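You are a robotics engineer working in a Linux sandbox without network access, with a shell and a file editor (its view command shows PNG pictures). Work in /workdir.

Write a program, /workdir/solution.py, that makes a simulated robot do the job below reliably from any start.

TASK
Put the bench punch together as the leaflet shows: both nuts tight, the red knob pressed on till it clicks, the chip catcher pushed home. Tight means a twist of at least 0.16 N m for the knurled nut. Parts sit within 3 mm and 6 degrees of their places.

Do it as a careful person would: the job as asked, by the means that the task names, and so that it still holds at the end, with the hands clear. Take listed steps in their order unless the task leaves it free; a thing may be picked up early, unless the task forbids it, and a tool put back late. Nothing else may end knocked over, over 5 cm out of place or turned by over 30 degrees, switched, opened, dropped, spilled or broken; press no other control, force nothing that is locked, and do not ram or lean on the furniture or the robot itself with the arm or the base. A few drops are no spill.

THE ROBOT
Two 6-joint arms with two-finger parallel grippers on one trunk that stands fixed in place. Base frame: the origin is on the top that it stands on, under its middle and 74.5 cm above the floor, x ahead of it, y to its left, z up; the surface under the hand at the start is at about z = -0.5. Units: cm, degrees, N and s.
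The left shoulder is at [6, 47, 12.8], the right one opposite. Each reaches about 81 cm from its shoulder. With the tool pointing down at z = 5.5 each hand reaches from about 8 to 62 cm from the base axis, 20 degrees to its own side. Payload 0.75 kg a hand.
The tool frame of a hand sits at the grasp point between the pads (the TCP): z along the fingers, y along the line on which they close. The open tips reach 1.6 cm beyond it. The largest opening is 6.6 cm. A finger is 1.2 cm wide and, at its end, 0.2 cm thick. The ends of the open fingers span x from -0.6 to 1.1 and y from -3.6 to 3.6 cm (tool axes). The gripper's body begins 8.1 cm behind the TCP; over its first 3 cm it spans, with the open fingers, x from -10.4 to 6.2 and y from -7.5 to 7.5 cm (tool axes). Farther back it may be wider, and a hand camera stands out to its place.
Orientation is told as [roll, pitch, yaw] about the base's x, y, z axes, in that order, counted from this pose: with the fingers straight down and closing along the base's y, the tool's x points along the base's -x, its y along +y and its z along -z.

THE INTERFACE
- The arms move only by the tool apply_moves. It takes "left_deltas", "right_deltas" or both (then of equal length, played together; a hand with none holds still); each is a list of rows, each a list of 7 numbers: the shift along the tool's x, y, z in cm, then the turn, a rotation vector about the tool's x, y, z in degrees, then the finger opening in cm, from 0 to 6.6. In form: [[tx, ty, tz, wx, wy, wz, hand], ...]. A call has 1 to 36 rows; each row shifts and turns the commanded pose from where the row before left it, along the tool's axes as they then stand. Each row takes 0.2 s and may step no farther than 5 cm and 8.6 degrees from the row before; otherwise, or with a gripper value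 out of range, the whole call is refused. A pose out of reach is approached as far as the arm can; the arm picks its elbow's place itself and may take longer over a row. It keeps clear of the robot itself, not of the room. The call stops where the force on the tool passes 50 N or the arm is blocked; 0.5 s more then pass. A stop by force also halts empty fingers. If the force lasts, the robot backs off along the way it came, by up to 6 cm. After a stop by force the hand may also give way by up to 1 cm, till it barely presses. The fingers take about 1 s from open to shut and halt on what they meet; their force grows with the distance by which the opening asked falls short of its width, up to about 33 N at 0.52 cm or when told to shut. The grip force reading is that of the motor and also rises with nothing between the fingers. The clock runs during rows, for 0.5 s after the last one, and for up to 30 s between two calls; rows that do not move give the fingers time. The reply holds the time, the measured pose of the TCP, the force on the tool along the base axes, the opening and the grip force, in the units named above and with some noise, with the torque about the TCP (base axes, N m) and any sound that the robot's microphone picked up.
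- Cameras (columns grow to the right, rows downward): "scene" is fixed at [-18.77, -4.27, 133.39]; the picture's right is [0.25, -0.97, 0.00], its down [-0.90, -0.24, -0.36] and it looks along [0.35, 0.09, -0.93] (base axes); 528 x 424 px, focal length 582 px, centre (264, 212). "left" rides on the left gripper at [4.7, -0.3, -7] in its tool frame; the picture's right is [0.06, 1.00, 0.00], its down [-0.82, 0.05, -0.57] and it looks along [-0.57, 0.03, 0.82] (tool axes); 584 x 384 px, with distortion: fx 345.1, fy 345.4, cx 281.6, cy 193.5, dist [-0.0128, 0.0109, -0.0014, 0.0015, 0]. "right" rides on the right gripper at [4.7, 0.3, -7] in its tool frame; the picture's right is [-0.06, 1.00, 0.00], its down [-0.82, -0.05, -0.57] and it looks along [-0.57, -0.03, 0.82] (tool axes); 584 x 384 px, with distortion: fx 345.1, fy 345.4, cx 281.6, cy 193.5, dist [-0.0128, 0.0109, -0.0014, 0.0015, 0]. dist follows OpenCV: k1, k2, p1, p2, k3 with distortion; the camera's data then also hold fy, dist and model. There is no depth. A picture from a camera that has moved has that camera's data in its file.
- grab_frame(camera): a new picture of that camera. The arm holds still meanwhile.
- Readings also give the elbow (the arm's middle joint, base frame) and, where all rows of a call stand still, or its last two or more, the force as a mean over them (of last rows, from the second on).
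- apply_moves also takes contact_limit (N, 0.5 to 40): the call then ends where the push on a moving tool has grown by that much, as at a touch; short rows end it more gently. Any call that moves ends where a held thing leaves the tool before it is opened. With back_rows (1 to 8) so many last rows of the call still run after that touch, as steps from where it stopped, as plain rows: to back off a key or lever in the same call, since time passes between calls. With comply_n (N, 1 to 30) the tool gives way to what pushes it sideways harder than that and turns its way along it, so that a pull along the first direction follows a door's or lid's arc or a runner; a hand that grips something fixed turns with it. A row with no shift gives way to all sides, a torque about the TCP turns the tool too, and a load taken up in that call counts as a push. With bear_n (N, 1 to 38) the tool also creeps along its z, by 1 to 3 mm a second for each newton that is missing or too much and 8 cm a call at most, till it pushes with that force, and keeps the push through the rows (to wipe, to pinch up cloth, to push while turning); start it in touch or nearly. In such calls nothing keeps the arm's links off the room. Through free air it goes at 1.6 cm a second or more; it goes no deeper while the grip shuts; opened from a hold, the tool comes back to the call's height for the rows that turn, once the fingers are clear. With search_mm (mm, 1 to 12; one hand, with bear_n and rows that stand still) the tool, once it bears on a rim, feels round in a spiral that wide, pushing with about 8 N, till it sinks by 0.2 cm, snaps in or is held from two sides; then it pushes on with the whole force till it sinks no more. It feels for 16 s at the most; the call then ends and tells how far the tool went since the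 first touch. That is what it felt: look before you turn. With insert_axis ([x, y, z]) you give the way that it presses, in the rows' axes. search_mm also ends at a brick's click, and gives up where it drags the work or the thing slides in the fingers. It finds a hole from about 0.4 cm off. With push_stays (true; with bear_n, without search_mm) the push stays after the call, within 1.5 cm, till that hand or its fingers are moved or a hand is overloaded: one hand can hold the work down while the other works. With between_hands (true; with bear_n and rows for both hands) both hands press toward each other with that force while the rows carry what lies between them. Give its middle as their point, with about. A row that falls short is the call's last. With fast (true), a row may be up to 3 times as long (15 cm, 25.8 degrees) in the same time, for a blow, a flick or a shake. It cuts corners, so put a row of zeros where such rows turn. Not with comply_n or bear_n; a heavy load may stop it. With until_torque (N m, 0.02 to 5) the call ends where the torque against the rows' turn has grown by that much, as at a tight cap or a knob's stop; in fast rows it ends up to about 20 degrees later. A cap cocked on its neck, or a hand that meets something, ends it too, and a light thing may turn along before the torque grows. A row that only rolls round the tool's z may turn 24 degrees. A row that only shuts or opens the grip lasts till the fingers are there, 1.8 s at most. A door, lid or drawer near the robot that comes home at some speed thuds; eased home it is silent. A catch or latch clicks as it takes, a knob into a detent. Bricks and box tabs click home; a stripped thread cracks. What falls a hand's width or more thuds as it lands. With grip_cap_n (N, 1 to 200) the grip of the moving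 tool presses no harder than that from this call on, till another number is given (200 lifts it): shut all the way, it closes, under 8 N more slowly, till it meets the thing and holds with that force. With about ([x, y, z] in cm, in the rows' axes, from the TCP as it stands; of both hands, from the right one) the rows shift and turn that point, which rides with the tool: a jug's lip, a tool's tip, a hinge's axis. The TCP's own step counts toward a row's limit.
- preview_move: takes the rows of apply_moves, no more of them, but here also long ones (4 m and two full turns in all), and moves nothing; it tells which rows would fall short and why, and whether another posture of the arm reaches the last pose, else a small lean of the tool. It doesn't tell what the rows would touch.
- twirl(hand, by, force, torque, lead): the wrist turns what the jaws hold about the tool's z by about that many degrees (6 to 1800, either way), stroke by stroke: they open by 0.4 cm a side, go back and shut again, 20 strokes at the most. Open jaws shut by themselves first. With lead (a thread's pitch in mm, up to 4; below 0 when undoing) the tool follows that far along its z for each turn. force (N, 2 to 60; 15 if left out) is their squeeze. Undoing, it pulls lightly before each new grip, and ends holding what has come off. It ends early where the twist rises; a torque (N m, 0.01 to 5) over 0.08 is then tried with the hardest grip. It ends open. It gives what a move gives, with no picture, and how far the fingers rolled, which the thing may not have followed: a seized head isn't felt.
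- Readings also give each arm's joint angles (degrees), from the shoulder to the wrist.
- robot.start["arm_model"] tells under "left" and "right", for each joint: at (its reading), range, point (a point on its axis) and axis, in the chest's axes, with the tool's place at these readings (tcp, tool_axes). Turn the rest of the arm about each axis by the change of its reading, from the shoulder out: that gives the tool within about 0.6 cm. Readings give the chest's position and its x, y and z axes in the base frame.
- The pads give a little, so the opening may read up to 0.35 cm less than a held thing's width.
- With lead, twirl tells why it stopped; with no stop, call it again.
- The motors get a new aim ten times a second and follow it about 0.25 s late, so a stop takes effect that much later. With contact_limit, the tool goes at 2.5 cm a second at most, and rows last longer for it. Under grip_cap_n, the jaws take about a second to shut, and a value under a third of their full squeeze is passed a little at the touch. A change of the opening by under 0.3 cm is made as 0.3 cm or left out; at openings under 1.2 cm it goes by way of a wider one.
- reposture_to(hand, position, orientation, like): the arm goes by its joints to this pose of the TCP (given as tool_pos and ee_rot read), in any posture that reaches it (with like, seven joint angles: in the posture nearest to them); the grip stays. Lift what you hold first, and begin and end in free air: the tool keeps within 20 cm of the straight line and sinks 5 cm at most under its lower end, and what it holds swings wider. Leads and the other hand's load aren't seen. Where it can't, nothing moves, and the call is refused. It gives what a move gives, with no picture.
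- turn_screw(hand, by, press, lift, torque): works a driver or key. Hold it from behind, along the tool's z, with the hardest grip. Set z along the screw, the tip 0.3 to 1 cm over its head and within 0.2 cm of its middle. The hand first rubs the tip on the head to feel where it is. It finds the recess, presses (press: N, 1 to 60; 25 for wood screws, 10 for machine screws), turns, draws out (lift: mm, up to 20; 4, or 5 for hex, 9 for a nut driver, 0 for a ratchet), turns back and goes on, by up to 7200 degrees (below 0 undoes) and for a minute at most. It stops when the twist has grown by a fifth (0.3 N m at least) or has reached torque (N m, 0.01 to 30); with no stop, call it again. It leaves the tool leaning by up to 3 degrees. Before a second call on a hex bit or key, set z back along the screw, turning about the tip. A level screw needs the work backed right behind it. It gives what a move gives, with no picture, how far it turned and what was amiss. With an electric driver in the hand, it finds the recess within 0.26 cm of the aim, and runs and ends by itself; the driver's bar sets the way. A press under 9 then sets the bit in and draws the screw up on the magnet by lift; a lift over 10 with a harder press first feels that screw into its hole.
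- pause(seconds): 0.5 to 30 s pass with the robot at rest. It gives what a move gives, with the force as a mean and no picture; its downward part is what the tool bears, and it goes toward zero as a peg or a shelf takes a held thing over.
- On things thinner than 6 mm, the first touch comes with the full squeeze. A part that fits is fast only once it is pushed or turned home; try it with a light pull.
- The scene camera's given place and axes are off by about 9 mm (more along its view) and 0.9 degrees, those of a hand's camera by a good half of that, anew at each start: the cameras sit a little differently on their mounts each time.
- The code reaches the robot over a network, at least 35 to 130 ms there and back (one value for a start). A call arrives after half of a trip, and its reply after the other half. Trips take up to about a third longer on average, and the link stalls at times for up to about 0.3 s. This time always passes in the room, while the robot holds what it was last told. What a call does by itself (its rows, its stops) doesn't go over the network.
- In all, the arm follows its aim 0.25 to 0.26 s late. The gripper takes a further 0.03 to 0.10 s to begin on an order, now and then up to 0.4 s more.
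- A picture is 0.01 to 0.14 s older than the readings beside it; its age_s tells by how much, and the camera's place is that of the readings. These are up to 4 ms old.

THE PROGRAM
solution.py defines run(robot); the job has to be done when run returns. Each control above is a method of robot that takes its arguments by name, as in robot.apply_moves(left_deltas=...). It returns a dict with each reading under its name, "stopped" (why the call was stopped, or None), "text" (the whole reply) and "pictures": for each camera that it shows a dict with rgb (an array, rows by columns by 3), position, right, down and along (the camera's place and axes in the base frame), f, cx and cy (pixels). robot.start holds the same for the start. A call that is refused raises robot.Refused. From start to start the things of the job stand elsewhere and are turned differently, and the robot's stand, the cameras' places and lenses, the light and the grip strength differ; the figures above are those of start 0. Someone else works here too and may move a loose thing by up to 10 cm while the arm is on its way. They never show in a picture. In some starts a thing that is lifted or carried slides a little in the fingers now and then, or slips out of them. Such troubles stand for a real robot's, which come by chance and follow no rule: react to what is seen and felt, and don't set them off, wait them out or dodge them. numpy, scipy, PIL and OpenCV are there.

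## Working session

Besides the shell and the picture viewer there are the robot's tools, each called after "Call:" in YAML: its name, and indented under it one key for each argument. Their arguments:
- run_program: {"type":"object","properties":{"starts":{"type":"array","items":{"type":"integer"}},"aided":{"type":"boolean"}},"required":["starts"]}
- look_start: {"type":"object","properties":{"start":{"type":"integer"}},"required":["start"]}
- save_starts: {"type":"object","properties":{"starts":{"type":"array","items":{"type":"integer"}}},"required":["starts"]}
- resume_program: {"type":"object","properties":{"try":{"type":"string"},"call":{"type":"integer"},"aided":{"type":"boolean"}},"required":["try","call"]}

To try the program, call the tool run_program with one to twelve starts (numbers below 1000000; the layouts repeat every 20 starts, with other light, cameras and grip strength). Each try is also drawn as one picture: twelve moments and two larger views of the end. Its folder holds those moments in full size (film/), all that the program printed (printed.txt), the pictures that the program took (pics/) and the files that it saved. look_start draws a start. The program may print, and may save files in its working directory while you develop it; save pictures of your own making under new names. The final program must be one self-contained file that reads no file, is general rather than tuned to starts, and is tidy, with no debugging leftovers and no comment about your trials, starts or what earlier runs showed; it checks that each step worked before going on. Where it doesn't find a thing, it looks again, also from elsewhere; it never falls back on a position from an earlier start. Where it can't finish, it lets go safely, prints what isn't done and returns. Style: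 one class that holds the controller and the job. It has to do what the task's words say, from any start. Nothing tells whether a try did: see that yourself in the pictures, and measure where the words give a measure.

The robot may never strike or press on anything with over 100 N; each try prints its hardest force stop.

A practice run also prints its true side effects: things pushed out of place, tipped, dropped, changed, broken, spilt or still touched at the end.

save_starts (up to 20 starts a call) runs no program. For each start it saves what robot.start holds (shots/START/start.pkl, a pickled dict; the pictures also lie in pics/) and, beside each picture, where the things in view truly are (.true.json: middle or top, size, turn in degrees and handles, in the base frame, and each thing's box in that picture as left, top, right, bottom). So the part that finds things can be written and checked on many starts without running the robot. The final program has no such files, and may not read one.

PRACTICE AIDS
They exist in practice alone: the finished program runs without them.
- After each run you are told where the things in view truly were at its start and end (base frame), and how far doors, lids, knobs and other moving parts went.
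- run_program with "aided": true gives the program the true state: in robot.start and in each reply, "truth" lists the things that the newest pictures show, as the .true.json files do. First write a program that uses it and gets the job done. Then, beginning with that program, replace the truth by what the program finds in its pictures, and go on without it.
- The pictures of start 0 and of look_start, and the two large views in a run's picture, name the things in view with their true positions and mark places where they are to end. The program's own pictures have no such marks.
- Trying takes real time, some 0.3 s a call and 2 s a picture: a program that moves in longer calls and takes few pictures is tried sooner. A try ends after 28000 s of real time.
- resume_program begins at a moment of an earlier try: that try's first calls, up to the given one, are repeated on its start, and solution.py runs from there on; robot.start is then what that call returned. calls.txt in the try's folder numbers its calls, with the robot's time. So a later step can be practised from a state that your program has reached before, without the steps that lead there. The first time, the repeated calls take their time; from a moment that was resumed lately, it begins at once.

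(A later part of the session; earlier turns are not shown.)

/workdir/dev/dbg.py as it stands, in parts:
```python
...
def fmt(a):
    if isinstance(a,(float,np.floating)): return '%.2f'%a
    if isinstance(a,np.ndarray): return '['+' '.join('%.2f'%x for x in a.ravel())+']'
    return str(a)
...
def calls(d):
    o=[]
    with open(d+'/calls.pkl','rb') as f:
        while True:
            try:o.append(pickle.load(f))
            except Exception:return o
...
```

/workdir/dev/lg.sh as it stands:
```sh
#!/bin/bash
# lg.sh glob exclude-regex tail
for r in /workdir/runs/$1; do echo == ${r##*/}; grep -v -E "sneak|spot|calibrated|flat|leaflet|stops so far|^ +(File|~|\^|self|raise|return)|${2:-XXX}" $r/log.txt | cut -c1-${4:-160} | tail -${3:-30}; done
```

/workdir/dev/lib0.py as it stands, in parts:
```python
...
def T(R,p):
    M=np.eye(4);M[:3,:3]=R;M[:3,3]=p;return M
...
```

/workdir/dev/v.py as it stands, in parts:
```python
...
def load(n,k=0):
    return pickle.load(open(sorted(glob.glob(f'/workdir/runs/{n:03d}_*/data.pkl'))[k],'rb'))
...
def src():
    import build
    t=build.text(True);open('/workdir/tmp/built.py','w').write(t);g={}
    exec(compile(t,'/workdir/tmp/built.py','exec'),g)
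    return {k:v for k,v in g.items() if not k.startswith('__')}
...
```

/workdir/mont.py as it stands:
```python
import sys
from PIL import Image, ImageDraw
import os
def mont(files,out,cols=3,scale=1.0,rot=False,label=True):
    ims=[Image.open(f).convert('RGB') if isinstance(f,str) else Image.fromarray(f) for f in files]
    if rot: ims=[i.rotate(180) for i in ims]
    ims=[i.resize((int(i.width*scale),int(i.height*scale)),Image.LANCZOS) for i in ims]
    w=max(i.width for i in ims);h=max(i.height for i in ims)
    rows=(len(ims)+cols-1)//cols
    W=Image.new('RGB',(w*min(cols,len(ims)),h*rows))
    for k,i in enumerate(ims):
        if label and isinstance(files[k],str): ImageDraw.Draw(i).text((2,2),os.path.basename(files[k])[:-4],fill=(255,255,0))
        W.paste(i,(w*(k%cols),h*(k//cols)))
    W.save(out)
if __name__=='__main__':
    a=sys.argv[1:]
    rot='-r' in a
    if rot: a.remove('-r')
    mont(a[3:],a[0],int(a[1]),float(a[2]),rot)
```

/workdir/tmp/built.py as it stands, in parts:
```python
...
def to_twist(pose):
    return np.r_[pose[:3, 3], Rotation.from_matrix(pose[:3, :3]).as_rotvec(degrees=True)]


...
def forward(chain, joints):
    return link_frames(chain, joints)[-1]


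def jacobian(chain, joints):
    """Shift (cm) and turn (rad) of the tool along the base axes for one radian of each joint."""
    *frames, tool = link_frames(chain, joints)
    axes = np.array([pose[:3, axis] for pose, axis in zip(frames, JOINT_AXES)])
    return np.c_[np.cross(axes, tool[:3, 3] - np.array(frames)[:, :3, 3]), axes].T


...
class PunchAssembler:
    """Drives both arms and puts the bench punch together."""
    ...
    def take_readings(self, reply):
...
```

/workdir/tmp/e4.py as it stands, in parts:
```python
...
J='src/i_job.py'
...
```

View /workdir/tmp/a.png

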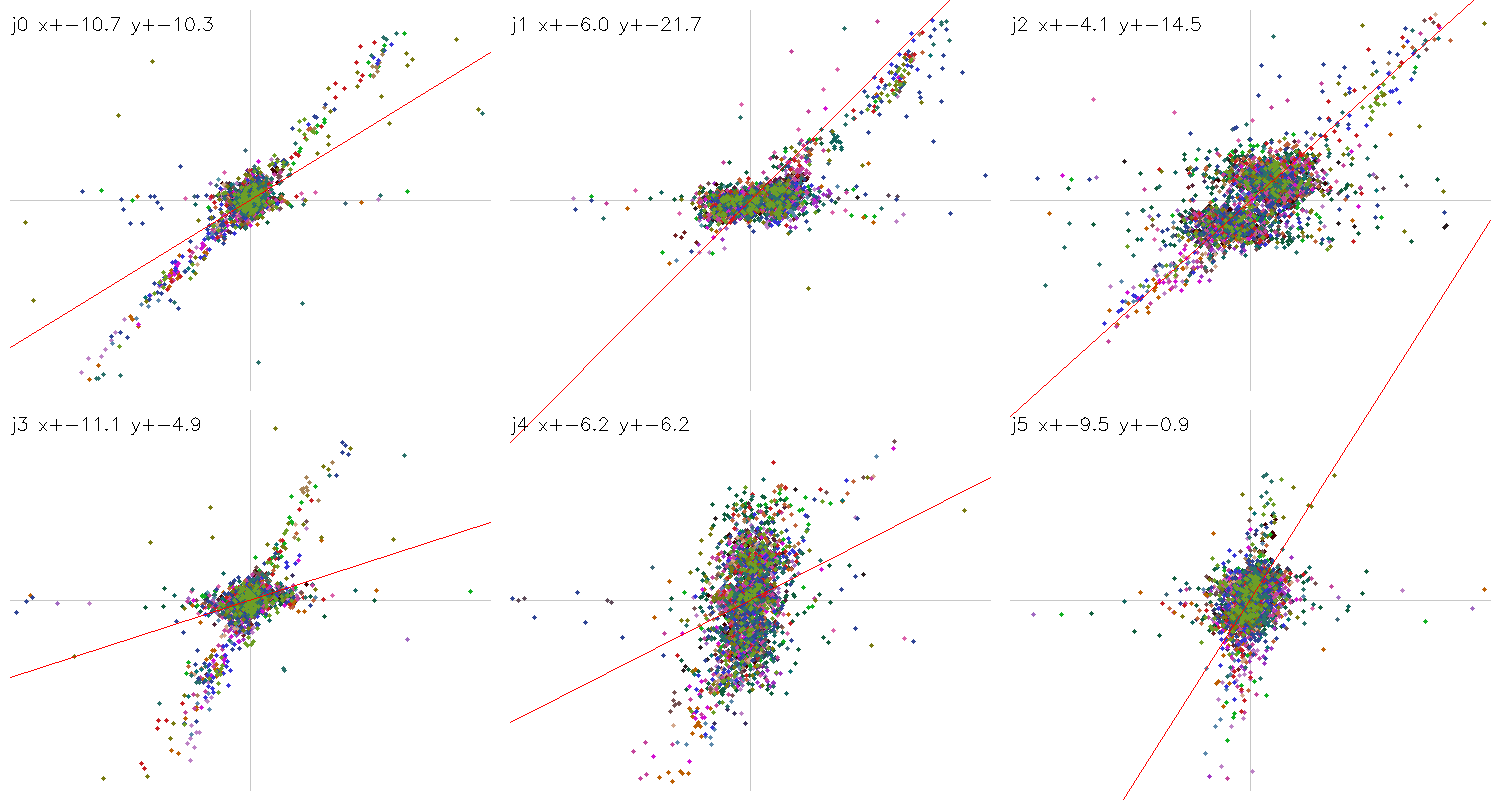

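```bash
cd /workdir/dev && cat > t_stiff2.py <<'E'
from v import *
import dbg,glob
G=src();globals().update(G)
rows=[]
for d in sorted(sum((glob.glob('/workdir/runs/'+g) for g in sys.argv[1:]),[])):
    C=dbg.calls(d)
    first=C[0].get('first') or C[0]['reply']
    class R: start=first;Refused=KeyError
    A=PunchAssembler(R)
    for c in C[1:]:
        if c['name']!='apply_moves' or not c['state']: continue
        s=pickle.loads(c['state']);i=int('right_deltas' in c['kw']);h=A.hands[i];hs=s['hands'][i]
        if len(c['kw'][h.name+'_deltas'])>=36: continue
        A.take_readings(c['reply'])
        lag=hs['aim']-h.read-hs['sag'];J=jacobian(h.chain,h.read);J[:3]/=100
        W=np.r_[c['reply'][h.name+'_wrist_force'],c['reply'][h.name+'_moment']]
        lead=to_twist(inv(forward(h.chain,h.read))@forward(h.chain,hs['aim']))
        if norm(lead[:3])>3.0 or c['reply']['stopped']:
            print(d[-11:],c['n'],h.name[0],'held' if hs['held'] is not None else 'free','lead %.1f cm %.1f deg'%(norm(lead[:3]),norm(lead[3:])),'F %.0f'%norm(W[:3]),'lag',dbg.fmt(lag),'tau',dbg.fmt(-J.T@W),c['reply']['stopped'] or '')
E
python3 t_stiff2.py '028*19' '028*start2' | cut -c1-190 | head -90
```

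```text
028_start19 104 r free lead 5.8 cm 7.9 deg F 30 lag [1.44 3.66 2.40 3.98 1.27 -0.03] tau [2.09 15.23 11.27 3.22 1.62 0.16] 
028_start19 111 r free lead 4.6 cm 5.3 deg F 26 lag [-2.60 3.09 1.69 0.30 -0.08 0.24] tau [-3.39 11.66 5.72 0.55 0.04 -0.01] 
028_start19 113 r free lead 6.6 cm 7.7 deg F 35 lag [2.86 3.96 2.53 4.39 0.42 0.25] tau [4.55 16.91 11.12 3.98 0.54 0.31] 
028_start19 115 r free lead 5.9 cm 7.4 deg F 24 lag [-4.48 3.28 1.70 0.22 0.94 0.11] tau [-5.43 11.19 8.19 0.49 2.28 0.01] 
028_start19 117 r free lead 7.1 cm 7.5 deg F 42 lag [3.79 4.62 2.12 4.28 -0.34 0.34] tau [4.94 19.41 10.48 3.80 -0.84 0.17] 
028_start19 118 l held lead 3.5 cm 3.1 deg F 13 lag [-3.55 0.69 0.28 -2.38 0.04 -0.55] tau [-5.46 2.03 1.29 -2.02 0.25 -0.16] 
028_start19 120 r free lead 5.1 cm 6.3 deg F 22 lag [-3.94 2.79 1.20 0.03 0.95 0.02] tau [-5.06 9.96 6.19 0.20 1.40 -0.03] 
028_start19 122 r free lead 7.1 cm 8.2 deg F 38 lag [2.95 4.52 2.67 4.27 0.33 0.18] tau [4.46 18.62 13.04 4.07 1.13 0.15] 
028_start19 123 l held lead 3.3 cm 3.4 deg F 16 lag [-3.21 -0.83 0.19 -2.34 0.59 0.11] tau [-5.91 -1.26 2.11 -2.06 2.59 0.17] 
028_start19 124 r free lead 4.4 cm 4.3 deg F 25 lag [-3.80 3.24 0.04 -0.33 -0.19 -0.72] tau [-4.62 9.78 3.85 -0.19 -0.20 -0.13] 
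028_start19 125 l held lead 5.7 cm 5.2 deg F 16 lag [-5.78 -0.73 -0.71 -3.04 0.39 -0.61] tau [-7.20 -1.77 -0.70 -3.20 0.76 -0.13] 
028_start19 126 r free lead 6.9 cm 7.4 deg F 43 lag [3.37 4.93 1.53 4.53 -0.44 -0.11] tau [5.17 19.42 9.43 3.76 -1.36 0.30] 
028_start19 127 l held lead 5.8 cm 5.3 deg F 17 lag [-6.19 -0.39 -0.80 -2.46 0.47 -0.85] tau [-7.39 -2.54 -2.46 -3.13 0.08 0.04] 
028_start19 128 r free lead 5.6 cm 5.6 deg F 35 lag [-5.49 2.86 0.37 -0.85 -0.07 -0.14] tau [-7.48 12.39 4.37 -0.58 -0.24 -0.09] 
028_start19 129 l held lead 7.9 cm 8.4 deg F 2 lag [-9.52 0.76 -1.03 -0.05 0.51 -1.66] tau [0.53 -0.75 -0.21 0.14 0.10 0.15] stopped in row 5 (left hand): the arm was blocked; the commanded 
028_start19 130 r free lead 5.7 cm 7.1 deg F 14 lag [-3.12 4.60 1.21 1.58 0.11 -0.41] tau [1.81 6.68 4.95 1.72 0.48 0.08] 
028_start19 131 l held lead 7.3 cm 8.7 deg F 3 lag [-8.67 0.66 -0.74 -0.23 0.98 -0.49] tau [0.10 -0.40 0.37 0.01 0.36 0.08] stopped in row 10 (left hand): the arm was blocked; the commanded 
028_start19 132 r free lead 6.4 cm 5.6 deg F 14 lag [-3.93 5.90 0.83 0.08 -2.23 -0.64] tau [-0.47 2.79 -1.42 -0.33 -1.82 -0.09] 
028_start19 133 l held lead 8.5 cm 11.3 deg F 3 lag [-10.92 0.31 -1.26 2.51 0.60 -1.59] tau [0.78 -0.89 -0.38 0.05 0.15 0.00] stopped in row 7 (left hand): the arm was blocked; the commanded
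028_start19 134 r free lead 7.3 cm 6.0 deg F 13 lag [-4.26 7.07 0.97 0.17 -3.28 -0.95] tau [0.19 4.36 0.54 0.25 -1.24 -0.03] 
028_start19 135 l held lead 10.4 cm 14.5 deg F 3 lag [-13.47 -1.13 -1.93 3.91 0.37 -1.89] tau [0.48 -1.07 -0.58 0.05 0.10 -0.01] stopped in row 5 (left hand): the arm was blocked; the comman
028_start19 136 r free lead 8.2 cm 6.3 deg F 10 lag [-4.13 8.38 0.99 -0.14 -4.25 -0.90] tau [-0.16 3.62 0.83 0.16 -0.74 -0.05] 
028_start19 137 l held lead 10.4 cm 17.2 deg F 3 lag [-14.46 -1.41 -2.60 6.98 0.47 -2.62] tau [0.20 -1.36 -0.59 -0.07 0.18 -0.04] stopped in row 5 (left hand): the arm was blocked; the comma
028_start19 138 r free lead 9.2 cm 6.3 deg F 13 lag [-4.78 9.63 0.81 -0.37 -5.56 -1.31] tau [-1.27 4.75 1.42 0.00 -0.58 -0.08] 
028_start19 139 l held lead 12.3 cm 21.5 deg F 5 lag [-17.17 -1.42 -3.56 9.51 1.02 -3.10] tau [0.08 -1.24 0.34 0.19 0.96 -0.00] stopped in row 5 (left hand): the arm was blocked; the command
028_start19 140 r free lead 10.1 cm 6.2 deg F 6 lag [-5.35 10.97 0.38 -1.60 -6.53 -1.07] tau [-1.25 2.14 0.60 -0.13 -0.20 -0.01] 
028_start19 141 l held lead 12.3 cm 25.5 deg F 4 lag [-18.45 -1.20 -4.94 14.22 1.03 -4.46] tau [-0.18 -0.83 0.26 0.17 0.80 0.05] stopped in row 5 (left hand): the arm was blocked; the comman
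028_start19 142 r free lead 10.9 cm 6.0 deg F 10 lag [-5.66 12.31 -0.08 -1.90 -7.85 -1.32] tau [-0.49 3.15 0.15 -0.03 -0.87 -0.02] 
028_start19 143 l held lead 3.2 cm 25.7 deg F 4 lag [-9.74 -0.09 -5.77 22.58 0.15 -5.40] tau [-0.04 0.45 1.18 0.48 0.51 0.09] stopped in row 5 (left hand): the held thing left the tool; the 
028_start19 146 r free lead 9.8 cm 4.5 deg F 3 lag [-5.76 9.18 3.33 -0.67 -9.98 -0.92] tau [0.05 -1.60 -0.93 -0.09 -0.00 0.11] 
028_start19 147 r free lead 9.7 cm 5.1 deg F 4 lag [-7.50 5.01 8.18 2.78 -11.66 -2.73] tau [0.45 -1.51 -1.14 -0.13 -0.12 -0.01] 
028_start19 150 r free lead 7.1 cm 7.2 deg F 3 lag [17.63 3.66 -7.15 -10.76 -0.04 11.00] tau [-0.25 0.07 0.90 -0.32 0.59 -0.01] 
028_start19 153 r free lead 7.7 cm 7.0 deg F 6 lag [-4.44 1.20 -0.67 0.37 2.72 -2.76] tau [0.20 -0.54 -2.14 0.16 -0.94 0.04] 
028_start19 202 r free lead 7.7 cm 7.0 deg F 5 lag [0.24 0.79 -0.39 -0.09 -0.06 0.19] tau [0.16 -0.45 -1.80 0.15 -0.78 0.06] 
028_start19 203 r free lead 10.7 cm 5.7 deg F 7 lag [-10.95 0.74 0.87 11.67 1.07 -13.27] tau [0.21 -0.25 -2.08 -0.06 -1.34 0.03] 
028_start19 204 r free lead 10.9 cm 6.2 deg F 5 lag [0.01 2.90 -3.65 -0.83 2.71 -0.70] tau [-0.03 0.63 1.67 -0.07 0.78 -0.06] 
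028_start19 205 r free lead 10.9 cm 5.6 deg F 7 lag [0.41 0.64 0.01 0.45 -0.18 -0.20] tau [0.13 -0.41 -2.41 0.02 -1.49 -0.05] 
028_start19 206 r free lead 11.0 cm 5.9 deg F 9 lag [0.42 0.75 -0.10 0.30 -0.19 -0.03] tau [0.15 -0.18 -2.51 0.08 -1.47 -0.00] 
028_start19 207 r free lead 10.9 cm 6.0 deg F 7 lag [0.38 0.59 -0.33 -0.09 0.12 -0.00] tau [-0.47 0.03 -1.88 -0.12 -1.20 -0.04] 
028_start19 208 r free lead 11.4 cm 7.0 deg F 3 lag [-0.04 1.28 -0.16 0.07 0.18 -0.33] tau [0.37 1.15 0.75 0.17 0.09 0.06] 
028_start19 209 r free lead 11.1 cm 6.9 deg F 6 lag [-0.09 1.85 -0.93 -1.31 0.26 0.64] tau [-0.19 2.62 2.41 -0.13 0.64 -0.03] 
028_start19 217 r free lead 11.9 cm 7.7 deg F 20 lag [0.58 2.96 -0.56 -0.71 -0.37 0.57] tau [1.22 7.65 2.56 0.51 -0.80 0.17] 
028_start19 219 r free lead 14.1 cm 11.7 deg F 26 lag [-1.28 4.24 0.19 -3.06 1.49 1.03] tau [-1.64 12.23 10.24 -0.85 2.75 -0.17] 
028_start19 221 r free lead 13.3 cm 8.4 deg F 44 lag [-0.06 4.83 -1.02 -1.19 -1.14 0.75] tau [0.55 16.45 5.08 0.18 -2.00 0.09] 
028_start19 223 r free lead 12.7 cm 9.6 deg F 25 lag [0.47 3.93 -0.73 -0.89 0.72 0.72] tau [0.99 9.53 3.14 0.43 -0.76 0.15] 
028_start19 226 r free lead 14.8 cm 13.8 deg F 23 lag [-1.19 4.80 0.50 -3.37 2.76 1.39] tau [-1.37 11.18 9.38 -0.56 2.69 -0.00] 
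028_start19 228 r free lead 14.0 cm 10.7 deg F 38 lag [1.10 5.31 0.01 -0.55 -0.32 0.65] tau [1.88 14.49 4.63 0.58 -1.31 0.14] 
028_start19 230 r free lead 14.1 cm 11.7 deg F 34 lag [-0.07 4.83 0.14 -2.18 1.03 0.80] tau [0.10 15.01 7.97 -0.18 0.51 -0.04] 
028_start19 232 r free lead 13.4 cm 10.1 deg F 35 lag [0.39 4.50 -0.27 -1.54 0.13 0.80] tau [1.21 14.05 5.44 0.27 -0.72 0.02] 
028_start19 234 r free lead 13.4 cm 10.4 deg F 27 lag [-0.00 4.27 -0.23 -1.79 0.68 0.63] tau [0.09 11.67 5.54 -0.08 0.07 -0.02] 
028_start19 238 r free lead 9.9 cm 5.5 deg F 2 lag [0.15 0.20 -0.31 -0.80 0.02 0.27] tau [-0.06 -0.56 0.17 0.01 0.33 0.01] 
028_start19 239 r free lead 9.6 cm 4.8 deg F 4 lag [-0.35 -0.53 0.39 -0.84 -0.57 0.02] tau [0.16 -1.63 -1.09 0.15 -0.11 0.04] 
028_start19 242 r free lead 6.9 cm 7.3 deg F 1 lag [13.69 -3.98 1.68 -10.32 -4.46 15.09] tau [0.03 -0.01 0.25 -0.04 0.26 -0.05] 
028_start19 245 r free lead 7.4 cm 7.0 deg F 2 lag [-2.34 0.47 1.55 -0.30 0.50 -0.82] tau [0.20 -0.79 -0.73 0.10 -0.04 -0.05] 
028_start19 260 r free lead 7.4 cm 7.0 deg F 3 lag [0.29 -0.69 0.36 -0.13 -0.03 0.23] tau [0.39 -0.88 -0.67 0.26 0.08 -0.07] 
028_start19 261 r free lead 10.6 cm 5.9 deg F 8 lag [-11.57 2.05 -1.41 13.06 4.22 -15.79] tau [0.41 -0.09 -2.22 0.21 -1.36 0.02] 
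028_start19 262 r free lead 11.4 cm 6.7 deg F 4 lag [0.14 2.66 -2.75 -1.78 2.37 0.64] tau [-0.40 1.54 1.54 -0.32 0.36 -0.07] 
028_start19 263 r free lead 10.9 cm 6.0 deg F 8 lag [0.42 0.64 -1.50 -0.42 0.36 0.38] tau [-0.44 -0.18 -2.43 0.22 -1.45 0.01] 
028_start19 264 r free lead 10.9 cm 6.0 deg F 8 lag [0.57 0.64 -0.27 -0.16 -0.05 0.35] tau [-0.27 -0.17 -2.44 0.23 -1.34 -0.01] 
028_start19 265 r free lead 11.0 cm 6.2 deg F 8 lag [0.22 0.79 -0.28 0.40 0.20 -0.28] tau [-0.04 0.26 -1.88 0.20 -1.10 -0.05] 
028_start19 266 r free lead 12.7 cm 8.8 deg F 16 lag [-0.34 2.03 0.63 -0.65 0.32 -0.25] tau [0.11 7.83 5.06 -0.61 0.81 0.09] 
028_start19 267 r free lead 14.1 cm 12.5 deg F 22 lag [-0.46 2.99 1.62 -2.43 1.67 0.57] tau [-0.16 10.77 10.12 -1.30 3.31 -0.03] 
028_start19 268 r free lead 14.3 cm 10.8 deg F 36 lag [0.30 3.93 1.25 -0.90 -0.66 0.10] tau [1.58 16.02 8.26 -0.57 0.47 0.04] 
028_start19 270 r free lead 13.9 cm 9.8 deg F 31 lag [-0.53 3.39 0.97 -0.95 -0.84 0.10] tau [-0.24 13.11 5.12 -0.61 -0.59 0.11] 
028_start19 271 l held lead 3.1 cm 2.1 deg F 17 lag [-2.86 0.95 -1.08 -2.11 -0.86 0.33] tau [-3.90 1.80 -2.12 -1.64 -1.04 -0.18] 
028_start19 272 r free lead 13.8 cm 11.7 deg F 30 lag [1.90 3.77 1.36 0.56 0.52 -0.57] tau [3.90 12.80 6.09 0.29 0.42 0.10] 
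028_start19 273 l held lead 4.3 cm 3.5 deg F 19 lag [-4.15 0.73 -1.45 -2.13 -0.32 0.24] tau [-5.01 0.37 -3.44 -2.13 -1.13 -0.18] 
028_start19 274 r free lead 14.9 cm 11.9 deg F 31 lag [-1.25 4.05 1.27 -2.50 0.29 0.09] tau [-1.05 15.23 10.32 -1.66 1.77 -0.15] 
028_start19 275 l held lead 4.3 cm 3.7 deg F 21 lag [-4.25 0.81 -1.55 -1.79 -0.08 0.09] tau [-4.55 -0.46 -4.88 -2.10 -1.47 -0.09] 
028_start19 278 r free lead 10.5 cm 5.4 deg F 3 lag [0.03 0.01 0.21 0.07 -0.97 -0.16] tau [0.13 -1.22 -1.34 0.19 -0.41 0.01] 
028_start19 279 r free lead 10.0 cm 4.7 deg F 4 lag [-0.71 -1.23 1.00 -0.35 -1.03 -0.06] tau [-0.27 -1.81 -1.40 0.09 -0.24 0.02] 
028_start19 282 r free lead 7.0 cm 7.3 deg F 5 lag [13.69 -4.37 2.15 -10.04 -6.13 15.34] tau [-0.06 -1.04 -1.32 0.06 0.05 -0.03] 
028_start19 285 r free lead 7.5 cm 7.1 deg F 2 lag [-1.92 0.38 2.19 -0.69 0.56 -0.63] tau [0.26 -0.58 -0.42 0.21 0.01 0.07] 
/028_start2 89 r free lead 5.8 cm 6.7 deg F 30 lag [-2.43 4.03 1.97 -3.67 0.17 0.28] tau [-3.99 15.74 8.53 -3.58 -0.28 0.00] 
/028_start2 96 r free lead 7.3 cm 7.7 deg F 26 lag [5.93 3.49 2.07 1.63 0.20 -0.37] tau [8.11 11.28 6.19 1.34 0.03 0.05] 
/028_start2 98 r free lead 11.5 cm 12.2 deg F 2 lag [-7.44 5.39 2.91 -7.68 0.80 -0.06] tau [0.06 0.06 -0.42 0.16 -0.39 0.06] stopped in row 5 (right hand): the force on the tool passed its l
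/028_start2 102 r free lead 4.3 cm 5.1 deg F 28 lag [-0.90 3.55 2.11 -1.76 -0.05 0.03] tau [-0.11 14.57 9.53 -1.43 1.34 -0.05] 
/028_start2 103 l held lead 3.1 cm 2.0 deg F 9 lag [3.49 -0.83 1.16 0.79 -1.14 1.72] tau [3.45 0.53 1.47 1.43 0.79 0.51] 
/028_start2 105 r free lead 5.4 cm 4.4 deg F 32 lag [3.53 3.84 1.64 1.50 -1.60 0.02] tau [6.05 15.43 8.01 1.39 -0.66 0.08] 
/028_start2 107 r free lead 5.5 cm 6.8 deg F 27 lag [-2.05 3.97 2.31 -3.01 0.59 -0.11] tau [-3.19 14.40 8.01 -2.46 -0.01 -0.04] 
/028_start2 108 l held lead 3.7 cm 2.4 deg F 14 lag [3.60 -1.45 1.39 1.79 -1.02 1.33] tau [4.80 -0.42 2.36 1.97 2.15 0.37] 
/028_start2 109 r free lead 9.9 cm 11.6 deg F 11 lag [7.97 4.10 2.79 3.34 1.82 -0.35] tau [0.44 2.50 3.49 -0.33 1.96 -0.03] stopped in row 5 (right hand): the arm was blocked (hand on someth
/028_start2 110 l held lead 6.2 cm 3.7 deg F 10 lag [6.25 -1.71 1.74 3.32 -1.53 2.29] tau [4.13 0.01 1.08 1.61 0.91 0.43] 
/028_start2 111 r free lead 8.6 cm 8.2 deg F 23 lag [7.41 2.00 0.62 4.63 0.46 0.03] tau [11.62 4.53 2.45 3.92 0.06 -0.01] 
/028_start2 112 l held lead 8.9 cm 6.0 deg F 3 lag [8.44 -1.73 1.66 5.88 -1.11 2.52] tau [0.55 0.27 0.88 -0.02 0.53 -0.04] stopped in row 1 (right hand): the arm was blocked (hand on somethi
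/028_start2 113 r free lead 18.4 cm 17.8 deg F 10 lag [16.46 3.29 0.87 9.05 1.34 -0.03] tau [0.17 2.45 3.11 -0.47 1.60 -0.04] stopped in row 5 (right hand): the arm was blocked (hand on some
/028_start2 114 l held lead 10.1 cm 7.5 deg F 1 lag [10.59 -1.28 1.10 4.36 -1.21 2.22] tau [0.32 -0.30 -0.05 0.02 0.09 -0.08] stopped in row 5 (left hand): the arm was blocked; the commanded
/028_start2 147 r free lead 5.7 cm 6.8 deg F 31 lag [-2.41 3.87 2.28 -3.55 -0.46 0.10] tau [-3.12 16.22 7.99 -3.19 -0.99 -0.01] 
/028_start2 148 r free lead 7.5 cm 8.8 deg F 26 lag [4.82 3.30 2.91 1.13 0.19 0.07] tau [6.18 12.16 5.59 0.86 -0.92 0.05] 
/028_start2 150 r free lead 10.8 cm 13.3 deg F 44 lag [-6.94 5.10 4.03 -7.11 1.53 0.00] tau [-10.86 22.00 13.42 -6.50 1.62 -0.05] 
```

```bash
cd /workdir && grep -h ">>" runs/0{13,25,26,27,28}*/log.txt | sed -E 's/^ *[0-9]+ +[0-9]+ +[0-9]+ +//; s/[0-9]+(\.[0-9]+)?/N/g' | cut -c1-420 | sort | uniq -c | sort -rn | head -40
```

```text
    200 >> preview_move None every row is in reach
    175 >> apply_moves None stops so far: N
     71 >> apply_moves None stops so far: N, the hardest at N N
     11 >> apply_moves stopped in row N (left hand): the arm was blocked; the commanded pose is now the measured one stops so far: N / stopped in row N (left hand): the arm was blocked; the commanded pose is now the measured one
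      4 >> apply_moves stopped in row N (right hand): the arm was blocked (hand on something outside); the commanded pose is now the measured one stops so far: N, the hardest at N N / stopped in row N (right hand): the arm was blocked (hand on something outside); the commanded pose is now the measured one
      4 >> apply_moves None left hand out of reach, approached as far as the arm can: row N (row N: the arm would meet the robot's body; short by N cm and N degrees)
      3 >> apply_moves stopped in row N (left hand): the force on the tool passed its limit at N N (the readings are from after the stop); the commanded pose is now the measured one stops so far: N, the hardest at N N / stopped in row N (left hand): the force on the tool passed its limit at N N (the readings are from after the stop); the commanded pose is now the measured one
      2 >> twirl the grip shut on nothing heard: thud / fingers rolled: N / strokes: N / stopped: the grip shut on nothing
      2 >> preview_move None right hand would fall short: row N, N (row N: the arm would meet the other arm; short by N cm and N degrees; another posture of the arm reaches the last pose)
      2 >> preview_move None right hand would fall short: row N (row N: the arm would meet the other arm; short by N cm and N degrees; another posture of the arm reaches the last pose)
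      2 >> apply_moves stopped in row N (right hand): the force on the tool passed its limit at N N (the readings are from after the stop); the commanded pose is now the measured one stops so far: N, the hardest at N N / stopped in row N (right hand): the force on the tool passed its limit at N N (the readings are from after the stop); the commanded pose is now the measured one
      2 >> apply_moves stopped in row N (right hand): the arm was blocked; the commanded pose is now the measured one stops so far: N / stopped in row N (right hand): the arm was blocked; the commanded pose is now the measured one
      2 >> apply_moves stopped in row N (left hand): the held thing left the tool; the commanded pose is now the measured one stopped in row N (left hand): the held thing left the tool; the commanded pose is now the measured one
      2 >> apply_moves stopped in row N (left hand): the arm was blocked; the commanded pose is now the measured one stops so far: N, the hardest at N N / stopped in row N (left hand): the arm was blocked; the commanded pose is now the measured one
      2 >> apply_moves None left hand out of reach, approached as far as the arm can: row N (row N: the arm would meet the other arm; short by N cm and N degrees) / stops so far: N, the hardest at N N
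      1 >> twirl the grip shut on nothing fingers rolled: N / strokes: N / stopped: the grip shut on nothing
      1 >> preview_move None left hand would fall short: row N (row N: the arm would meet the robot's body; short by N cm and N degrees; no clear posture reaches the last pose from here; it does with the tool turned by [-N, N, -N] degrees about the base axes)
      1 >> apply_moves stopped in row N (left hand): the held thing left the tool; the commanded pose is now the measured one stops so far: N / stopped in row N (left hand): the held thing left the tool; the commanded pose is now the measured one
      1 >> apply_moves stopped in row N (left hand): the arm was blocked; the commanded pose is now the measured one left hand out of reach, approached as far as the arm can: row N (row N: the arm would meet the other arm; short by N cm and N degrees) / stops so far: N, the hardest at N N / stopped in row N (left hand): the arm was blocked; the commanded pose is now the measured one
      1 >> apply_moves None the right tool went since the first touch: [-N, -N, N]
      1 >> apply_moves None right hand out of reach, approached as far as the arm can: row N (row N: the arm would meet the other arm; short by N cm and N degrees) / stops so far: N, the hardest at N N
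      1 >> apply_moves None left hand out of reach, approached as far as the arm can: row N (row N: the arm would meet the other arm; short by N cm and N degrees)
      1 >> apply_moves None heard: thud, thud
      1 >> apply_moves None heard: thud / stops so far: N
      1 >> apply_moves None heard: thud
```

```bash
cd /workdir/dev && python3 - <<'E'
import dbg
C=dbg.calls('/workdir/runs/028_start19')
for c in C:
    if c['n'] in (128,129,130): print(c['n'],c['reply']['text'],'\n',c['reply']['stopped'],'\n----')
E
```

```text
128 time: 275.9
left_tool_pos: [36.47, 9.34, 2.75]
left_ee_rot: [-3.4, -22.8, -121.3]
left_wrist_force: [10.0, 14.1, -3.7]
left_moment: [-0.08, -0.12, 0.35]
left_width: 2.34
left_finger_force: 24.1
left_joint angles: [41.7, 32.2, 0.0, 85.4, 25.7, 64.2, -92.0]
left_elbow: [21.69, 33.0, 34.99]
right_tool_pos: [30.29, -2.77, 4.11]
right_ee_rot: [-6.4, 31.6, -176.6]
right_wrist_force: [-20.5, -6.1, 27.1]
right_moment: [0.01, 0.03, -0.1]
right_width: 0.0
right_finger_force: 16.8
right_joint angles: [71.3, 25.9, 0.0, 96.7, -38.6, 44.9, -89.0]
right_elbow: [11.9, -29.48, 37.19]
right joints allow a turn about the tool's z of: [260.0, -80.0]
chest position: [-0.01, 0.0, 12.81]
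chest axes: [[1.0, 0.0, 0.0002], [0.0, 1.0, 0.0], [-0.0002, 0.0, 1.0]] 
 None 
----
129 time: 277.5
left_tool_pos: [36.55, 8.84, 2.78]
left_ee_rot: [-4.3, -24.7, -118.0]
left_wrist_force: [-0.2, -1.8, -1.5]
left_moment: [0.15, 0.05, 0.1]
left_width: 2.37
left_finger_force: 24.3
left_joint angles: [41.4, 32.5, 0.0, 85.3, 28.1, 63.6, -90.6]
left_elbow: [21.91, 33.0, 34.9]
right_tool_pos: [31.49, -3.59, 4.13]
right_ee_rot: [-5.8, 31.9, -177.9]
right_wrist_force: [-1.2, -1.0, 0.8]
right_moment: [-0.01, 0.06, 0.05]
right_width: 0.0
right_finger_force: 16.7
right_joint angles: [69.8, 25.9, 0.0, 96.8, -39.2, 45.4, -88.7]
right_elbow: [12.4, -29.69, 37.2]
left joints allow a turn about the tool's z of: [80.0, -260.0]
chest position: [-0.01, 0.0, 12.81]
chest axes: [[1.0, 0.0, 0.0], [0.0, 1.0, 0.0], [0.0, 0.0, 1.0]]
stops so far: 1
stopped in row 5 (left hand): the arm was blocked; the commanded pose is now the measured one 
 stopped in row 5 (left hand): the arm was blocked; the commanded pose is now the measured one 
----
130 time: 278.6
left_tool_pos: [36.55, 8.85, 2.77]
left_ee_rot: [-4.2, -24.7, -118.0]
left_wrist_force: [1.2, -2.6, -2.6]
left_moment: [0.11, -0.01, 0.13]
left_width: 2.37
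left_finger_force: 24.0
left_joint angles: [41.4, 32.5, 0.0, 85.3, 28.1, 63.6, -90.6]
left_elbow: [21.91, 33.0, 34.9]
right_tool_pos: [31.43, -3.65, 4.14]
right_ee_rot: [-8.2, 29.5, 178.6]
right_wrist_force: [4.8, 0.7, 12.7]
right_moment: [0.08, -0.29, 0.09]
right_width: 0.0
right_finger_force: 16.8
right_joint angles: [69.0, 25.4, 0.0, 96.8, -35.9, 44.7, -88.7]
right_elbow: [12.5, -29.9, 37.31]
right joints allow a turn about the tool's z of: [260.0, -80.0]
chest position: [-0.01, 0.0, 12.81]
chest axes: [[1.0, 0.0, 0.0001], [0.0, 1.0, 0.0], [-0.0001, 0.0, 1.0]]
stops so far: 1 
 None 
----
```

```bash
cd /workdir/dev && python3 - <<'E'
import dbg,glob,numpy as np
for d in sorted(glob.glob('/workdir/runs/0*')):
    try: C=dbg.calls(d)
    except Exception: continue
    C=[c for c in C if 'left_tool_pos' in c['reply']]
    k=0
    for p,c,n in zip(C,C[1:],C[2:]):
        if c['name']=='apply_moves' and (c['reply']['stopped'] or 'out of reach' in c['reply']['text']):
            o='left' if 'right_deltas' in c['kw'] else 'right'
            k+=1
            if k<4: print(d[-11:],c['n'],o,np.round(np.subtract(c['reply'][o+'_tool_pos'],p['reply'][o+'_tool_pos']),2),np.round(np.subtract(n['reply'][o+'_tool_pos'],p['reply'][o+'_tool_pos']),2),(c['reply']['stopped'] or 'reach')[26:120])
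E
```

```text
009_start13 43 left [0.01 0.   0.  ] [0.01 0.   0.  ] nd): it sank and bears again, or is held from two sides; the commanded pose is now the measure
013_start33 153 right [-0.01 -0.01  0.  ] [-0.01 -0.01  0.  ] d): the held thing left the tool; the commanded pose is now the measured one
016_start35 584 right [0. 0. 0.] [ 0.   -0.01  0.  ] d): the held thing left the tool; the commanded pose is now the measured one
019_start35 657 right [ 0.   -0.01  0.  ] [ 0.   -0.01  0.  ] d): the torque grew by the amount asked; the commanded pose is now the measured one
023_start35 666 right [ 0.   -0.01  0.  ] [ 0.   -0.01  0.  ] d): the torque grew by the amount asked; the commanded pose is now the measured one
023_start35 687 right [0. 0. 0.] [0. 0. 0.] d): the torque grew by the amount asked; the commanded pose is now the measured one
023_start35 707 right [0. 0. 0.] [0.   0.01 0.  ] d): the torque grew by the amount asked; the commanded pose is now the measured one
024_start35 688 right [ 0.   -0.01  0.  ] [0. 0. 0.] d): the force on the tool passed its limit at 50 N (the readings are from after the stop); the
025_start27 72 right [0. 0. 0.] [0. 0. 0.] 
025_start27 83 right [0. 0. 0.] [0. 0. 0.] 
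025_start27 84 right [0. 0. 0.] [0. 0. 0.] 
/026_start0 113 right [-0.1  -0.1   0.04] [-0.16 -0.79  0.  ] nd): the arm was blocked; the commanded pose is now the measured one
/026_start0 117 right [-0.39  0.01  0.02] [-0.39  0.01  0.02] d): the arm was blocked; the commanded pose is now the measured one
026_start13 201 left [-0.17  0.06  0.08] [-1.34 -0.19  0.07] nd): the arm was blocked; the commanded pose is now the measured one
026_start13 240 left [-0.29  0.14  0.05] [-2.11 -0.39  0.09] nd): the arm was blocked; the commanded pose is now the measured one
026_start27 142 right [0.04 0.02 0.03] [0.05 0.   0.03] nd): the force on the tool passed its limit at 60 N (the readings are from after the stop); th
026_start29 114 right [ 0.   -0.13  0.02] [ 0.   -0.32  0.04] d): the arm was blocked; the commanded pose is now the measured one
026_start29 115 right [ 0.   -0.19  0.02] [ 0.01 -0.18  0.02] d): the arm was blocked; the commanded pose is now the measured one
026_start29 124 right [ 0.   -0.08 -0.05] [ 0.   -0.08 -0.05] nd): the force on the tool passed its limit at 56 N (the readings are from after the stop); th
/027_start0 79 right [0.01 0.   0.  ] [0.01 0.   0.  ] nd): the held thing left the tool; the commanded pose is now the measured one
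028_start19 129 right [ 1.2  -0.82  0.02] [ 1.14 -0.88  0.03] d): the arm was blocked; the commanded pose is now the measured one
028_start19 131 right [-0.55 -0.38  0.01] [-0.2   0.05  0.  ] nd): the arm was blocked; the commanded pose is now the measured one
028_start19 133 right [-0.01 -0.11  0.  ] [ 0.13  0.12 -0.01] d): the arm was blocked; the commanded pose is now the measured one
/028_start2 98 left [ 0.03  0.   -0.01] [ 0.05  0.04 -0.02] nd): the force on the tool passed its limit at 50 N (the readings are from after the stop); th
/028_start2 109 left [ 0.   -0.03 -0.02] [-0.01  0.    0.09] nd): the arm was blocked (hand on something outside); the commanded pose is now the measured o
/028_start2 112 right [ 0.06  0.13 -0.1 ] [ 0.02  0.1  -0.1 ] nd): the arm was blocked (hand on something outside); the commanded pose is now the measured o
028_start23 186 right [-0.12 -0.25 -0.07] [-0.11 -0.27 -0.09] 
```

```bash
cd /workdir/dev && python3 - <<'E'
import dbg,glob,numpy as np,pickle
for d in ['013_start33','023_start35','024_start35','027_start0','025_start27']:
    C=dbg.calls('/workdir/runs/'+d)
    C=[c for c in C if 'left_tool_pos' in c['reply']]
    k=0
    for i,c in enumerate(C):
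        if c['name']=='apply_moves' and (c['reply']['stopped'] or 'out of reach' in c['reply']['text']):
            o='left' if 'right_deltas' in c['kw'] else 'right'
            f=lambda L:np.round(np.mean([x['reply'][o+'_wrist_force'] for x in L],0),1)
            print(d,c['n'],o,f(C[max(i-6,0):i]),f(C[i:i+6]),(c['reply']['stopped'] or 'reach')[26:70])
            sg=lambda L:[dbg.fmt(pickle.loads(C[j+1]['state'])['hands'][o=='right']['sag']) for j in L if j+1<len(C) and C[j]['name']=='apply_moves' and o+'_deltas' in C[j]['kw']]
            if k==0: print('   before',sg(range(1,i))[-3:],'\n   after',sg(range(i,len(C)))[:3])
            k+=1
E
python3 - <<'E'
import numpy as np
r=np.load('/workdir/tmp/stiff.npy')
r=r[np.isin(r[:,12],(10,13,25,27))]
sag=r[:,16:22]-r[:,:6]
print(np.round(np.percentile(sag,[0.5,5,50,95,99.5],axis=0),2))
r=np.load('/workdir/tmp/stiff.npy')
for j,th in enumerate((1.5,2.5,1.3,1.5,1.2,0.6)):
    x,y=r[:,j],r[:,6+j];m=(abs(x)>th)&(y/np.where(x==0,1,x)>0.25*np.array([1.3,4.4,4,.9,1.3,.4])[j])&(np.abs(r[:,6:9]).max(1)>3)
    print(j,m.sum(),np.median(y[m]/x[m]),np.polyfit(abs(x[m]),abs(y[m]),1))
E
```

```text
013_start33 153 right [ 4.7 -0.2  3.1] [-1.2 -0.5 -0.6] d): the held thing left the tool; the comman
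   before ['[-2.48 1.78 -2.71 0.48 1.43 -2.32]', '[-2.35 1.90 -3.64 0.42 1.70 -1.42]', '[2.18 4.23 -3.00 -1.62 -0.92 2.24]'] 
   after []
023_start35 666 right [0.  0.2 0.8] [0.  0.2 0.5] d): the torque grew by the amount asked; the
   before [] 
   after []
023_start35 687 right [-0.1 -0.3  0.7] [-0.2  0.3  0.9] d): the torque grew by the amount asked; the
023_start35 707 right [-0.1  0.5  0.4] [-0.   0.4  0.8] d): the torque grew by the amount asked; the
023_start35 727 right [-0.2  0.2  0.2] [-0.3 -0.   0.6] d): the torque grew by the amount asked; the
023_start35 747 right [0.1 0.4 0.8] [-0.2  0.1  0.6] d): the torque grew by the amount asked; the
023_start35 768 right [ 0.3 -0.2  0.6] [0.  0.2 0.4] d): the torque grew by the amount asked; the
023_start35 788 right [ 0.4 -0.   0.2] [ 0.2 -0.3  0.6] d): the torque grew by the amount asked; the
024_start35 688 right [0.  0.  0.6] [ 0.2 -0.2  0.9] d): the force on the tool passed its limit a
   before [] 
   after []
027_start0 79 right [ 5.  -0.3  3.2] [ 1.5 -0.7  0.9] nd): the held thing left the tool; the comma
   before ['[0.28 -0.45 0.04 -0.57 0.33 0.82]', '[0.10 -0.51 -0.24 -1.02 0.18 0.22]', '[1.10 0.24 -0.48 -1.40 0.15 1.25]'] 
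   after ['[1.12 0.24 -0.47 -1.30 0.05 1.29]', '[-0.12 -0.08 -0.30 0.56 0.25 0.49]', '[-0.23 0.01 -0.62 0.35 0.13 0.33]']
025_start27 72 right [4.8 0.  3.5] [ 5.1 -0.5  4. ] 
   before ['[0.04 -0.03 -0.57 -0.59 0.48 0.30]', '[-0.10 -0.39 -0.37 -0.53 0.20 0.10]', '[0.80 0.48 -0.68 -1.00 0.10 0.70]'] 
   after []
025_start27 83 right [ 5.  -0.5  4. ] [ 5.  -0.3  4. ] 
025_start27 84 right [ 4.9 -0.6  3.9] [ 5.  -0.3  3.9] 
025_start27 85 right [ 4.9 -0.4  3.9] [ 5.1 -0.2  4. ] 
[[-2.38 -2.11 -2.55 -2.41 -1.45 -2.49]
 [-0.65 -1.38 -0.87 -1.08 -0.73 -1.08]
 [ 0.01 -0.32 -0.13  0.03  0.03  0.01]
 [ 0.58  0.54  0.85  1.04  1.03  1.14]
 [ 1.76  1.29  2.01  1.64  1.79  3.46]]
0 215 1.255167757400088 [1.09592363 0.58413049]
1 107 3.7651624831805313 [ 3.83135515 -0.51293078]
2 174 3.776199787178389 [2.73774096 1.97433174]
3 152 0.9348389352847944 [0.65784249 0.69957855]
4 99 1.8430335094577823 [0.42114352 2.64462516]
5 115 0.23549081086487234 [ 0.36674853 -0.05336364]
```

```bash
cd /workdir && sed -i 's/|stops so far|/|None stops so far|/' dev/lg.sh && for s in 19 0 13; do echo == $s; grep -E "drive|helper|slid|confirm|TROUBLE|bear" runs/028_start$s/log.txt | head -32 | cut -c1-170; done
```

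```text
== 19
  75   168   67   bear [0.00 0.00 0.00] [-1.80 6.20 -6.20] [0.02 0.10 0.03]
 103   236   72   helper 0 [-0.10 3.83 3.82]
 104   238   72   bear [-0.00 -0.00 -21.00] [6.80 3.80 29.30] [-0.04 -0.15 0.02]
 112   252   73   drive 0 1.52 [0.12 -0.09 0.29] [-2.50 4.50 2.40] -0.42 [-7.90 -1.00 25.70]
 114   255   73   drive 0 1.04 [0.08 -0.06 0.11] [3.30 1.00 4.90] -0.39 [9.90 -2.10 33.40]
 116   258   73   drive 0 1.08 [0.17 -0.13 0.11] [-3.30 7.00 1.10] -0.50 [-7.80 6.80 21.50]
 118   261   73   drive 3 1.08 [0.14 -0.11 -0.04] [8.50 8.20 4.30] -0.48 [5.50 -8.30 39.70]
 119   262   73   bear [-0.00 -0.00 -0.00] [-3.40 1.10 -1.60] [-0.03 -0.00 -0.00]
 121   266   73   drive 0 6.76 [0.34 -0.27 -0.11] [5.50 -0.60 1.70] -0.52 [-7.80 2.50 18.80]
 123   269   73   drive 3 6.52 [0.13 -0.11 -0.09] [14.80 1.50 -5.10] -0.16 [7.90 -1.00 37.70]
 125   272   73   drive 6 6.23 [0.16 -0.13 0.16] [10.70 11.10 -3.90] -0.67 [-13.10 -3.70 21.50]
 127   274   73   drive 9 3.76 [0.11 -0.09 0.56] [7.50 14.70 -4.80] -0.14 [4.50 -13.40 41.80]
 129   278   73   drive 9 3.44 [0.57 -0.45 0.69] [-0.20 -1.80 -1.50] -0.70 [-1.20 -1.00 0.80]
 131   281   73   drive 9 2.49 [0.58 -0.46 0.69] [1.40 -2.20 -1.00] 0.03 [-0.60 0.20 1.10]
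 133   284   73   drive 9 2.65 [0.72 -0.57 0.64] [-1.00 -1.50 -2.10] -0.43 [-0.10 0.40 -0.10]
 135   287   73   drive 12 2.31 [0.65 -0.52 0.86] [-0.90 -0.70 -2.50] -0.45 [-0.20 1.10 0.80]
 137   289   73   drive 12 2.16 [0.64 -0.51 0.72] [0.00 -0.70 -3.10] -0.55 [0.20 0.30 -0.30]
 139   292   73   drive 15 1.58 [0.76 -0.60 1.04] [1.80 -3.30 -3.80] -0.51 [0.70 0.60 1.20]
 141   294   73   drive 15 1.21 [0.71 -0.57 1.30] [1.30 -2.10 -2.70] -0.59 [0.70 1.60 0.40]
 143   297   73   drive 15 -7.96 [-1.26 0.99 3.46] [1.80 -3.60 0.60] -1.03 [0.50 0.50 0.00]
 144   299   73   bear [-0.00 -0.00 -0.00] [2.70 -3.50 1.30] [0.17 0.05 0.00]
 145   299   73   slid [0.85 9.08 5.46 28.48 -7.47 11.29] TRUE [1.24 -2.85 1.70]t2 y163 base [1.45 -1.27 0.06]
 146   300   73   bear [0.00 0.00 0.00] [0.70 0.70 -3.20] [-3.57 1.32 9.22]
 155   323   74 TROUBLE 11 the base is not where it was
 208   432   93   helper 0 [0.26 4.19 3.18]
 209   434   93   bear [-0.00 -0.00 -21.00] [1.00 2.70 5.20] [-1.74 -2.27 -2.95]
 218   450   93   drive 0 1.93 [0.81 -0.24 0.49] [-4.70 7.60 5.90] 0.01 [0.40 -7.10 19.10]
 220   454   93   drive 0 1.79 [0.86 -0.25 0.38] [2.50 4.10 4.80] 0.00 [2.40 8.60 23.20]
 222   457   93   drive 3 0.50 [0.42 -0.12 0.47] [-2.30 7.10 2.30] 0.02 [-7.40 -15.10 40.70]
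 224   460   93   drive 3 -0.59 [0.35 -0.10 0.56] [-3.80 7.40 -0.60] 0.03 [-2.70 -10.00 21.60]
 225   462   93   bear [-0.00 -0.00 -0.00] [1.50 -1.50 -5.00] [0.01 -0.02 0.00]
 227   465   93   drive 0 4.34 [0.68 -0.20 0.51] [-0.30 3.70 6.20] -0.01 [0.70 8.80 21.90]
== 0
  73   164   88   bear [0.00 0.00 0.00] [0.80 -2.10 -1.20] [0.00 0.01 0.01]
 102   226   93   helper 0 [-0.09 3.93 3.75]
 103   228   93   bear [-0.00 -0.00 -21.00] [4.00 13.60 21.30] [-0.04 0.03 -0.01]
 111   242   93   drive 0 0.78 [0.18 0.01 0.40] [-6.90 7.10 5.80] -0.02 [1.00 -6.40 30.30]
 113   246   93   drive 0 0.65 [0.14 0.01 0.13] [-8.00 15.10 7.00] -0.02 [-0.60 -0.80 31.60]
 115   248   93   drive 3 0.40 [0.00 -0.00 0.13] [-7.90 18.00 4.90] -0.01 [2.20 -11.40 30.50]
 116   250   93   bear [0.00 -0.00 -0.00] [1.60 -2.80 -2.90] [0.00 0.00 -0.01]
 118   253   93   drive 0 5.66 [0.03 0.00 -0.20] [4.40 1.80 -3.00] -0.01 [-6.10 1.10 24.60]
 120   256   93   drive 3 5.50 [0.01 0.00 -0.26] [-4.20 15.30 2.30] 0.00 [8.00 -14.50 27.70]
 122   259   93   drive 6 5.04 [-0.11 -0.01 -0.26] [-2.60 18.40 0.40] -0.02 [-6.40 -4.90 38.30]
 124   262   93   drive 6 4.78 [-0.10 -0.01 -0.28] [-7.50 22.70 1.30] -0.08 [9.70 -15.30 30.30]
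 126   265   93   drive 9 3.99 [-0.18 -0.01 -0.20] [-3.70 19.50 -1.90] -0.09 [-10.00 -11.00 32.20]
 128   268   93   drive 9 2.99 [-0.21 -0.02 -0.13] [-4.60 20.10 -0.90] -0.18 [10.10 -13.80 22.50]
 130   271   93   drive 9 2.08 [-0.19 -0.01 -0.07] [-4.20 21.10 -1.50] -0.22 [-9.00 -6.00 33.30]
 132   274   93   drive 9 1.13 [-0.18 -0.01 -0.06] [-3.50 21.20 -0.80] -0.23 [12.40 -10.50 26.40]
 134   277   93   drive 9 0.63 [0.02 0.00 -0.10] [-7.60 29.90 6.70] -0.24 [-9.30 -6.10 37.50]
 136   280   93   drive 9 0.59 [0.03 0.00 -0.09] [-8.20 32.00 6.00] -0.39 [5.80 -20.60 28.70]
 138   282   93   drive 12 -0.02 [-0.10 -0.01 -0.01] [-4.00 27.90 3.60] 0.22 [-4.10 -3.70 28.50]
 139   284   93   bear [0.00 -0.00 -0.00] [0.40 -2.30 -5.30] [-0.00 -0.03 -0.00]
 140   284   93   slid [-0.02 0.81 0.10 1.70 -2.36 3.36] TRUE [0.12 -2.22 1.60]t1 y-174 base [-0.18 -0.30 -0.00]
 141   286   93   bear [0.00 0.00 0.00] [1.50 1.00 -0.30] [0.15 0.05 0.05]
 149   304   94 confirm catcher 0.72 46.03 0.10 [0.00 0.09 0.02 -0.43 -0.89 -0.02] TRUE [0.07 -2.22 1.60]t1 y-174 base [-0.20 0.25 -0.00]
== 13
 120   272   85   helper 0 [6.89 3.95 3.84]
 121   274   85   bear [-0.00 -0.00 -21.00] [6.60 -3.60 28.20] [0.06 0.04 -0.01]
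 129   289   85   drive 0 1.18 [-0.00 0.03 0.97] [0.50 -1.20 -0.30] -0.06 [-17.40 -1.20 30.50]
 131   292   85   drive 0 0.81 [0.00 -0.02 0.99] [8.60 8.80 2.60] -0.01 [8.90 2.90 27.10]
 133   296   85   drive 0 0.70 [0.00 -0.06 0.64] [6.00 4.90 5.30] -0.08 [-13.40 -11.80 26.70]
 135   298   85   drive 3 -0.36 [-0.00 0.10 0.19] [9.30 4.60 7.40] -0.04 [2.20 12.10 40.00]
 136   300   85   bear [-0.00 -0.00 -0.00] [-1.40 -3.00 -3.20] [-0.11 -0.05 0.02]
 138   303   85   drive 0 4.57 [0.01 -0.17 0.11] [-4.30 -6.10 -5.20] -0.02 [-13.90 0.30 23.60]
 140   306   85   drive 3 3.19 [-0.01 0.16 -0.11] [3.80 -2.50 -2.60] -0.01 [4.60 -2.90 35.40]
 142   309   85   drive 3 1.75 [-0.00 0.07 -0.04] [12.20 8.50 -4.50] -0.77 [-17.30 0.40 19.70]
 144   312   85   drive 3 0.91 [0.00 -0.04 0.05] [14.40 10.30 -4.70] -0.66 [9.80 -1.00 39.80]
 146   315   85   drive 3 0.88 [0.01 -0.12 0.15] [19.40 14.40 -6.30] -0.72 [-13.70 3.30 23.20]
 148   318   85   drive 6 0.37 [0.01 -0.21 0.24] [17.90 4.60 -5.50] -0.12 [10.40 -3.50 35.90]
 150   320   85   drive 6 0.24 [0.01 -0.27 0.17] [17.80 3.30 -4.20] -0.19 [-13.90 2.30 22.80]
 151   322   85   bear [-0.00 -0.00 -0.00] [-2.20 -3.50 -4.60] [-0.05 0.06 0.01]
 152   322   85   slid [-0.00 0.60 0.32 2.33 -1.25 -2.73] TRUE [-0.10 -2.30 1.70]t0 y90 base [-0.73 -0.54 0.12]
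 153   324   85   bear [0.00 0.00 0.00] [0.20 1.50 -0.20] [-0.06 -0.04 0.07]
 161   342   86 confirm catcher 0.78 50.48 0.37 [-0.05 -0.18 -0.36 -9.88 1.51 1.22] TRUE [-0.02 -2.30 1.60]t1 y90 base [-0.31 -0.56 0.12]
 163   346   88 confirm catcher 0.68 60.27 0.15 [0.03 0.14 0.04 -0.07 -0.42 0.14] TRUE [-0.02 -2.30 1.60]t1 y90 base [-0.34 -0.55 0.12]
```

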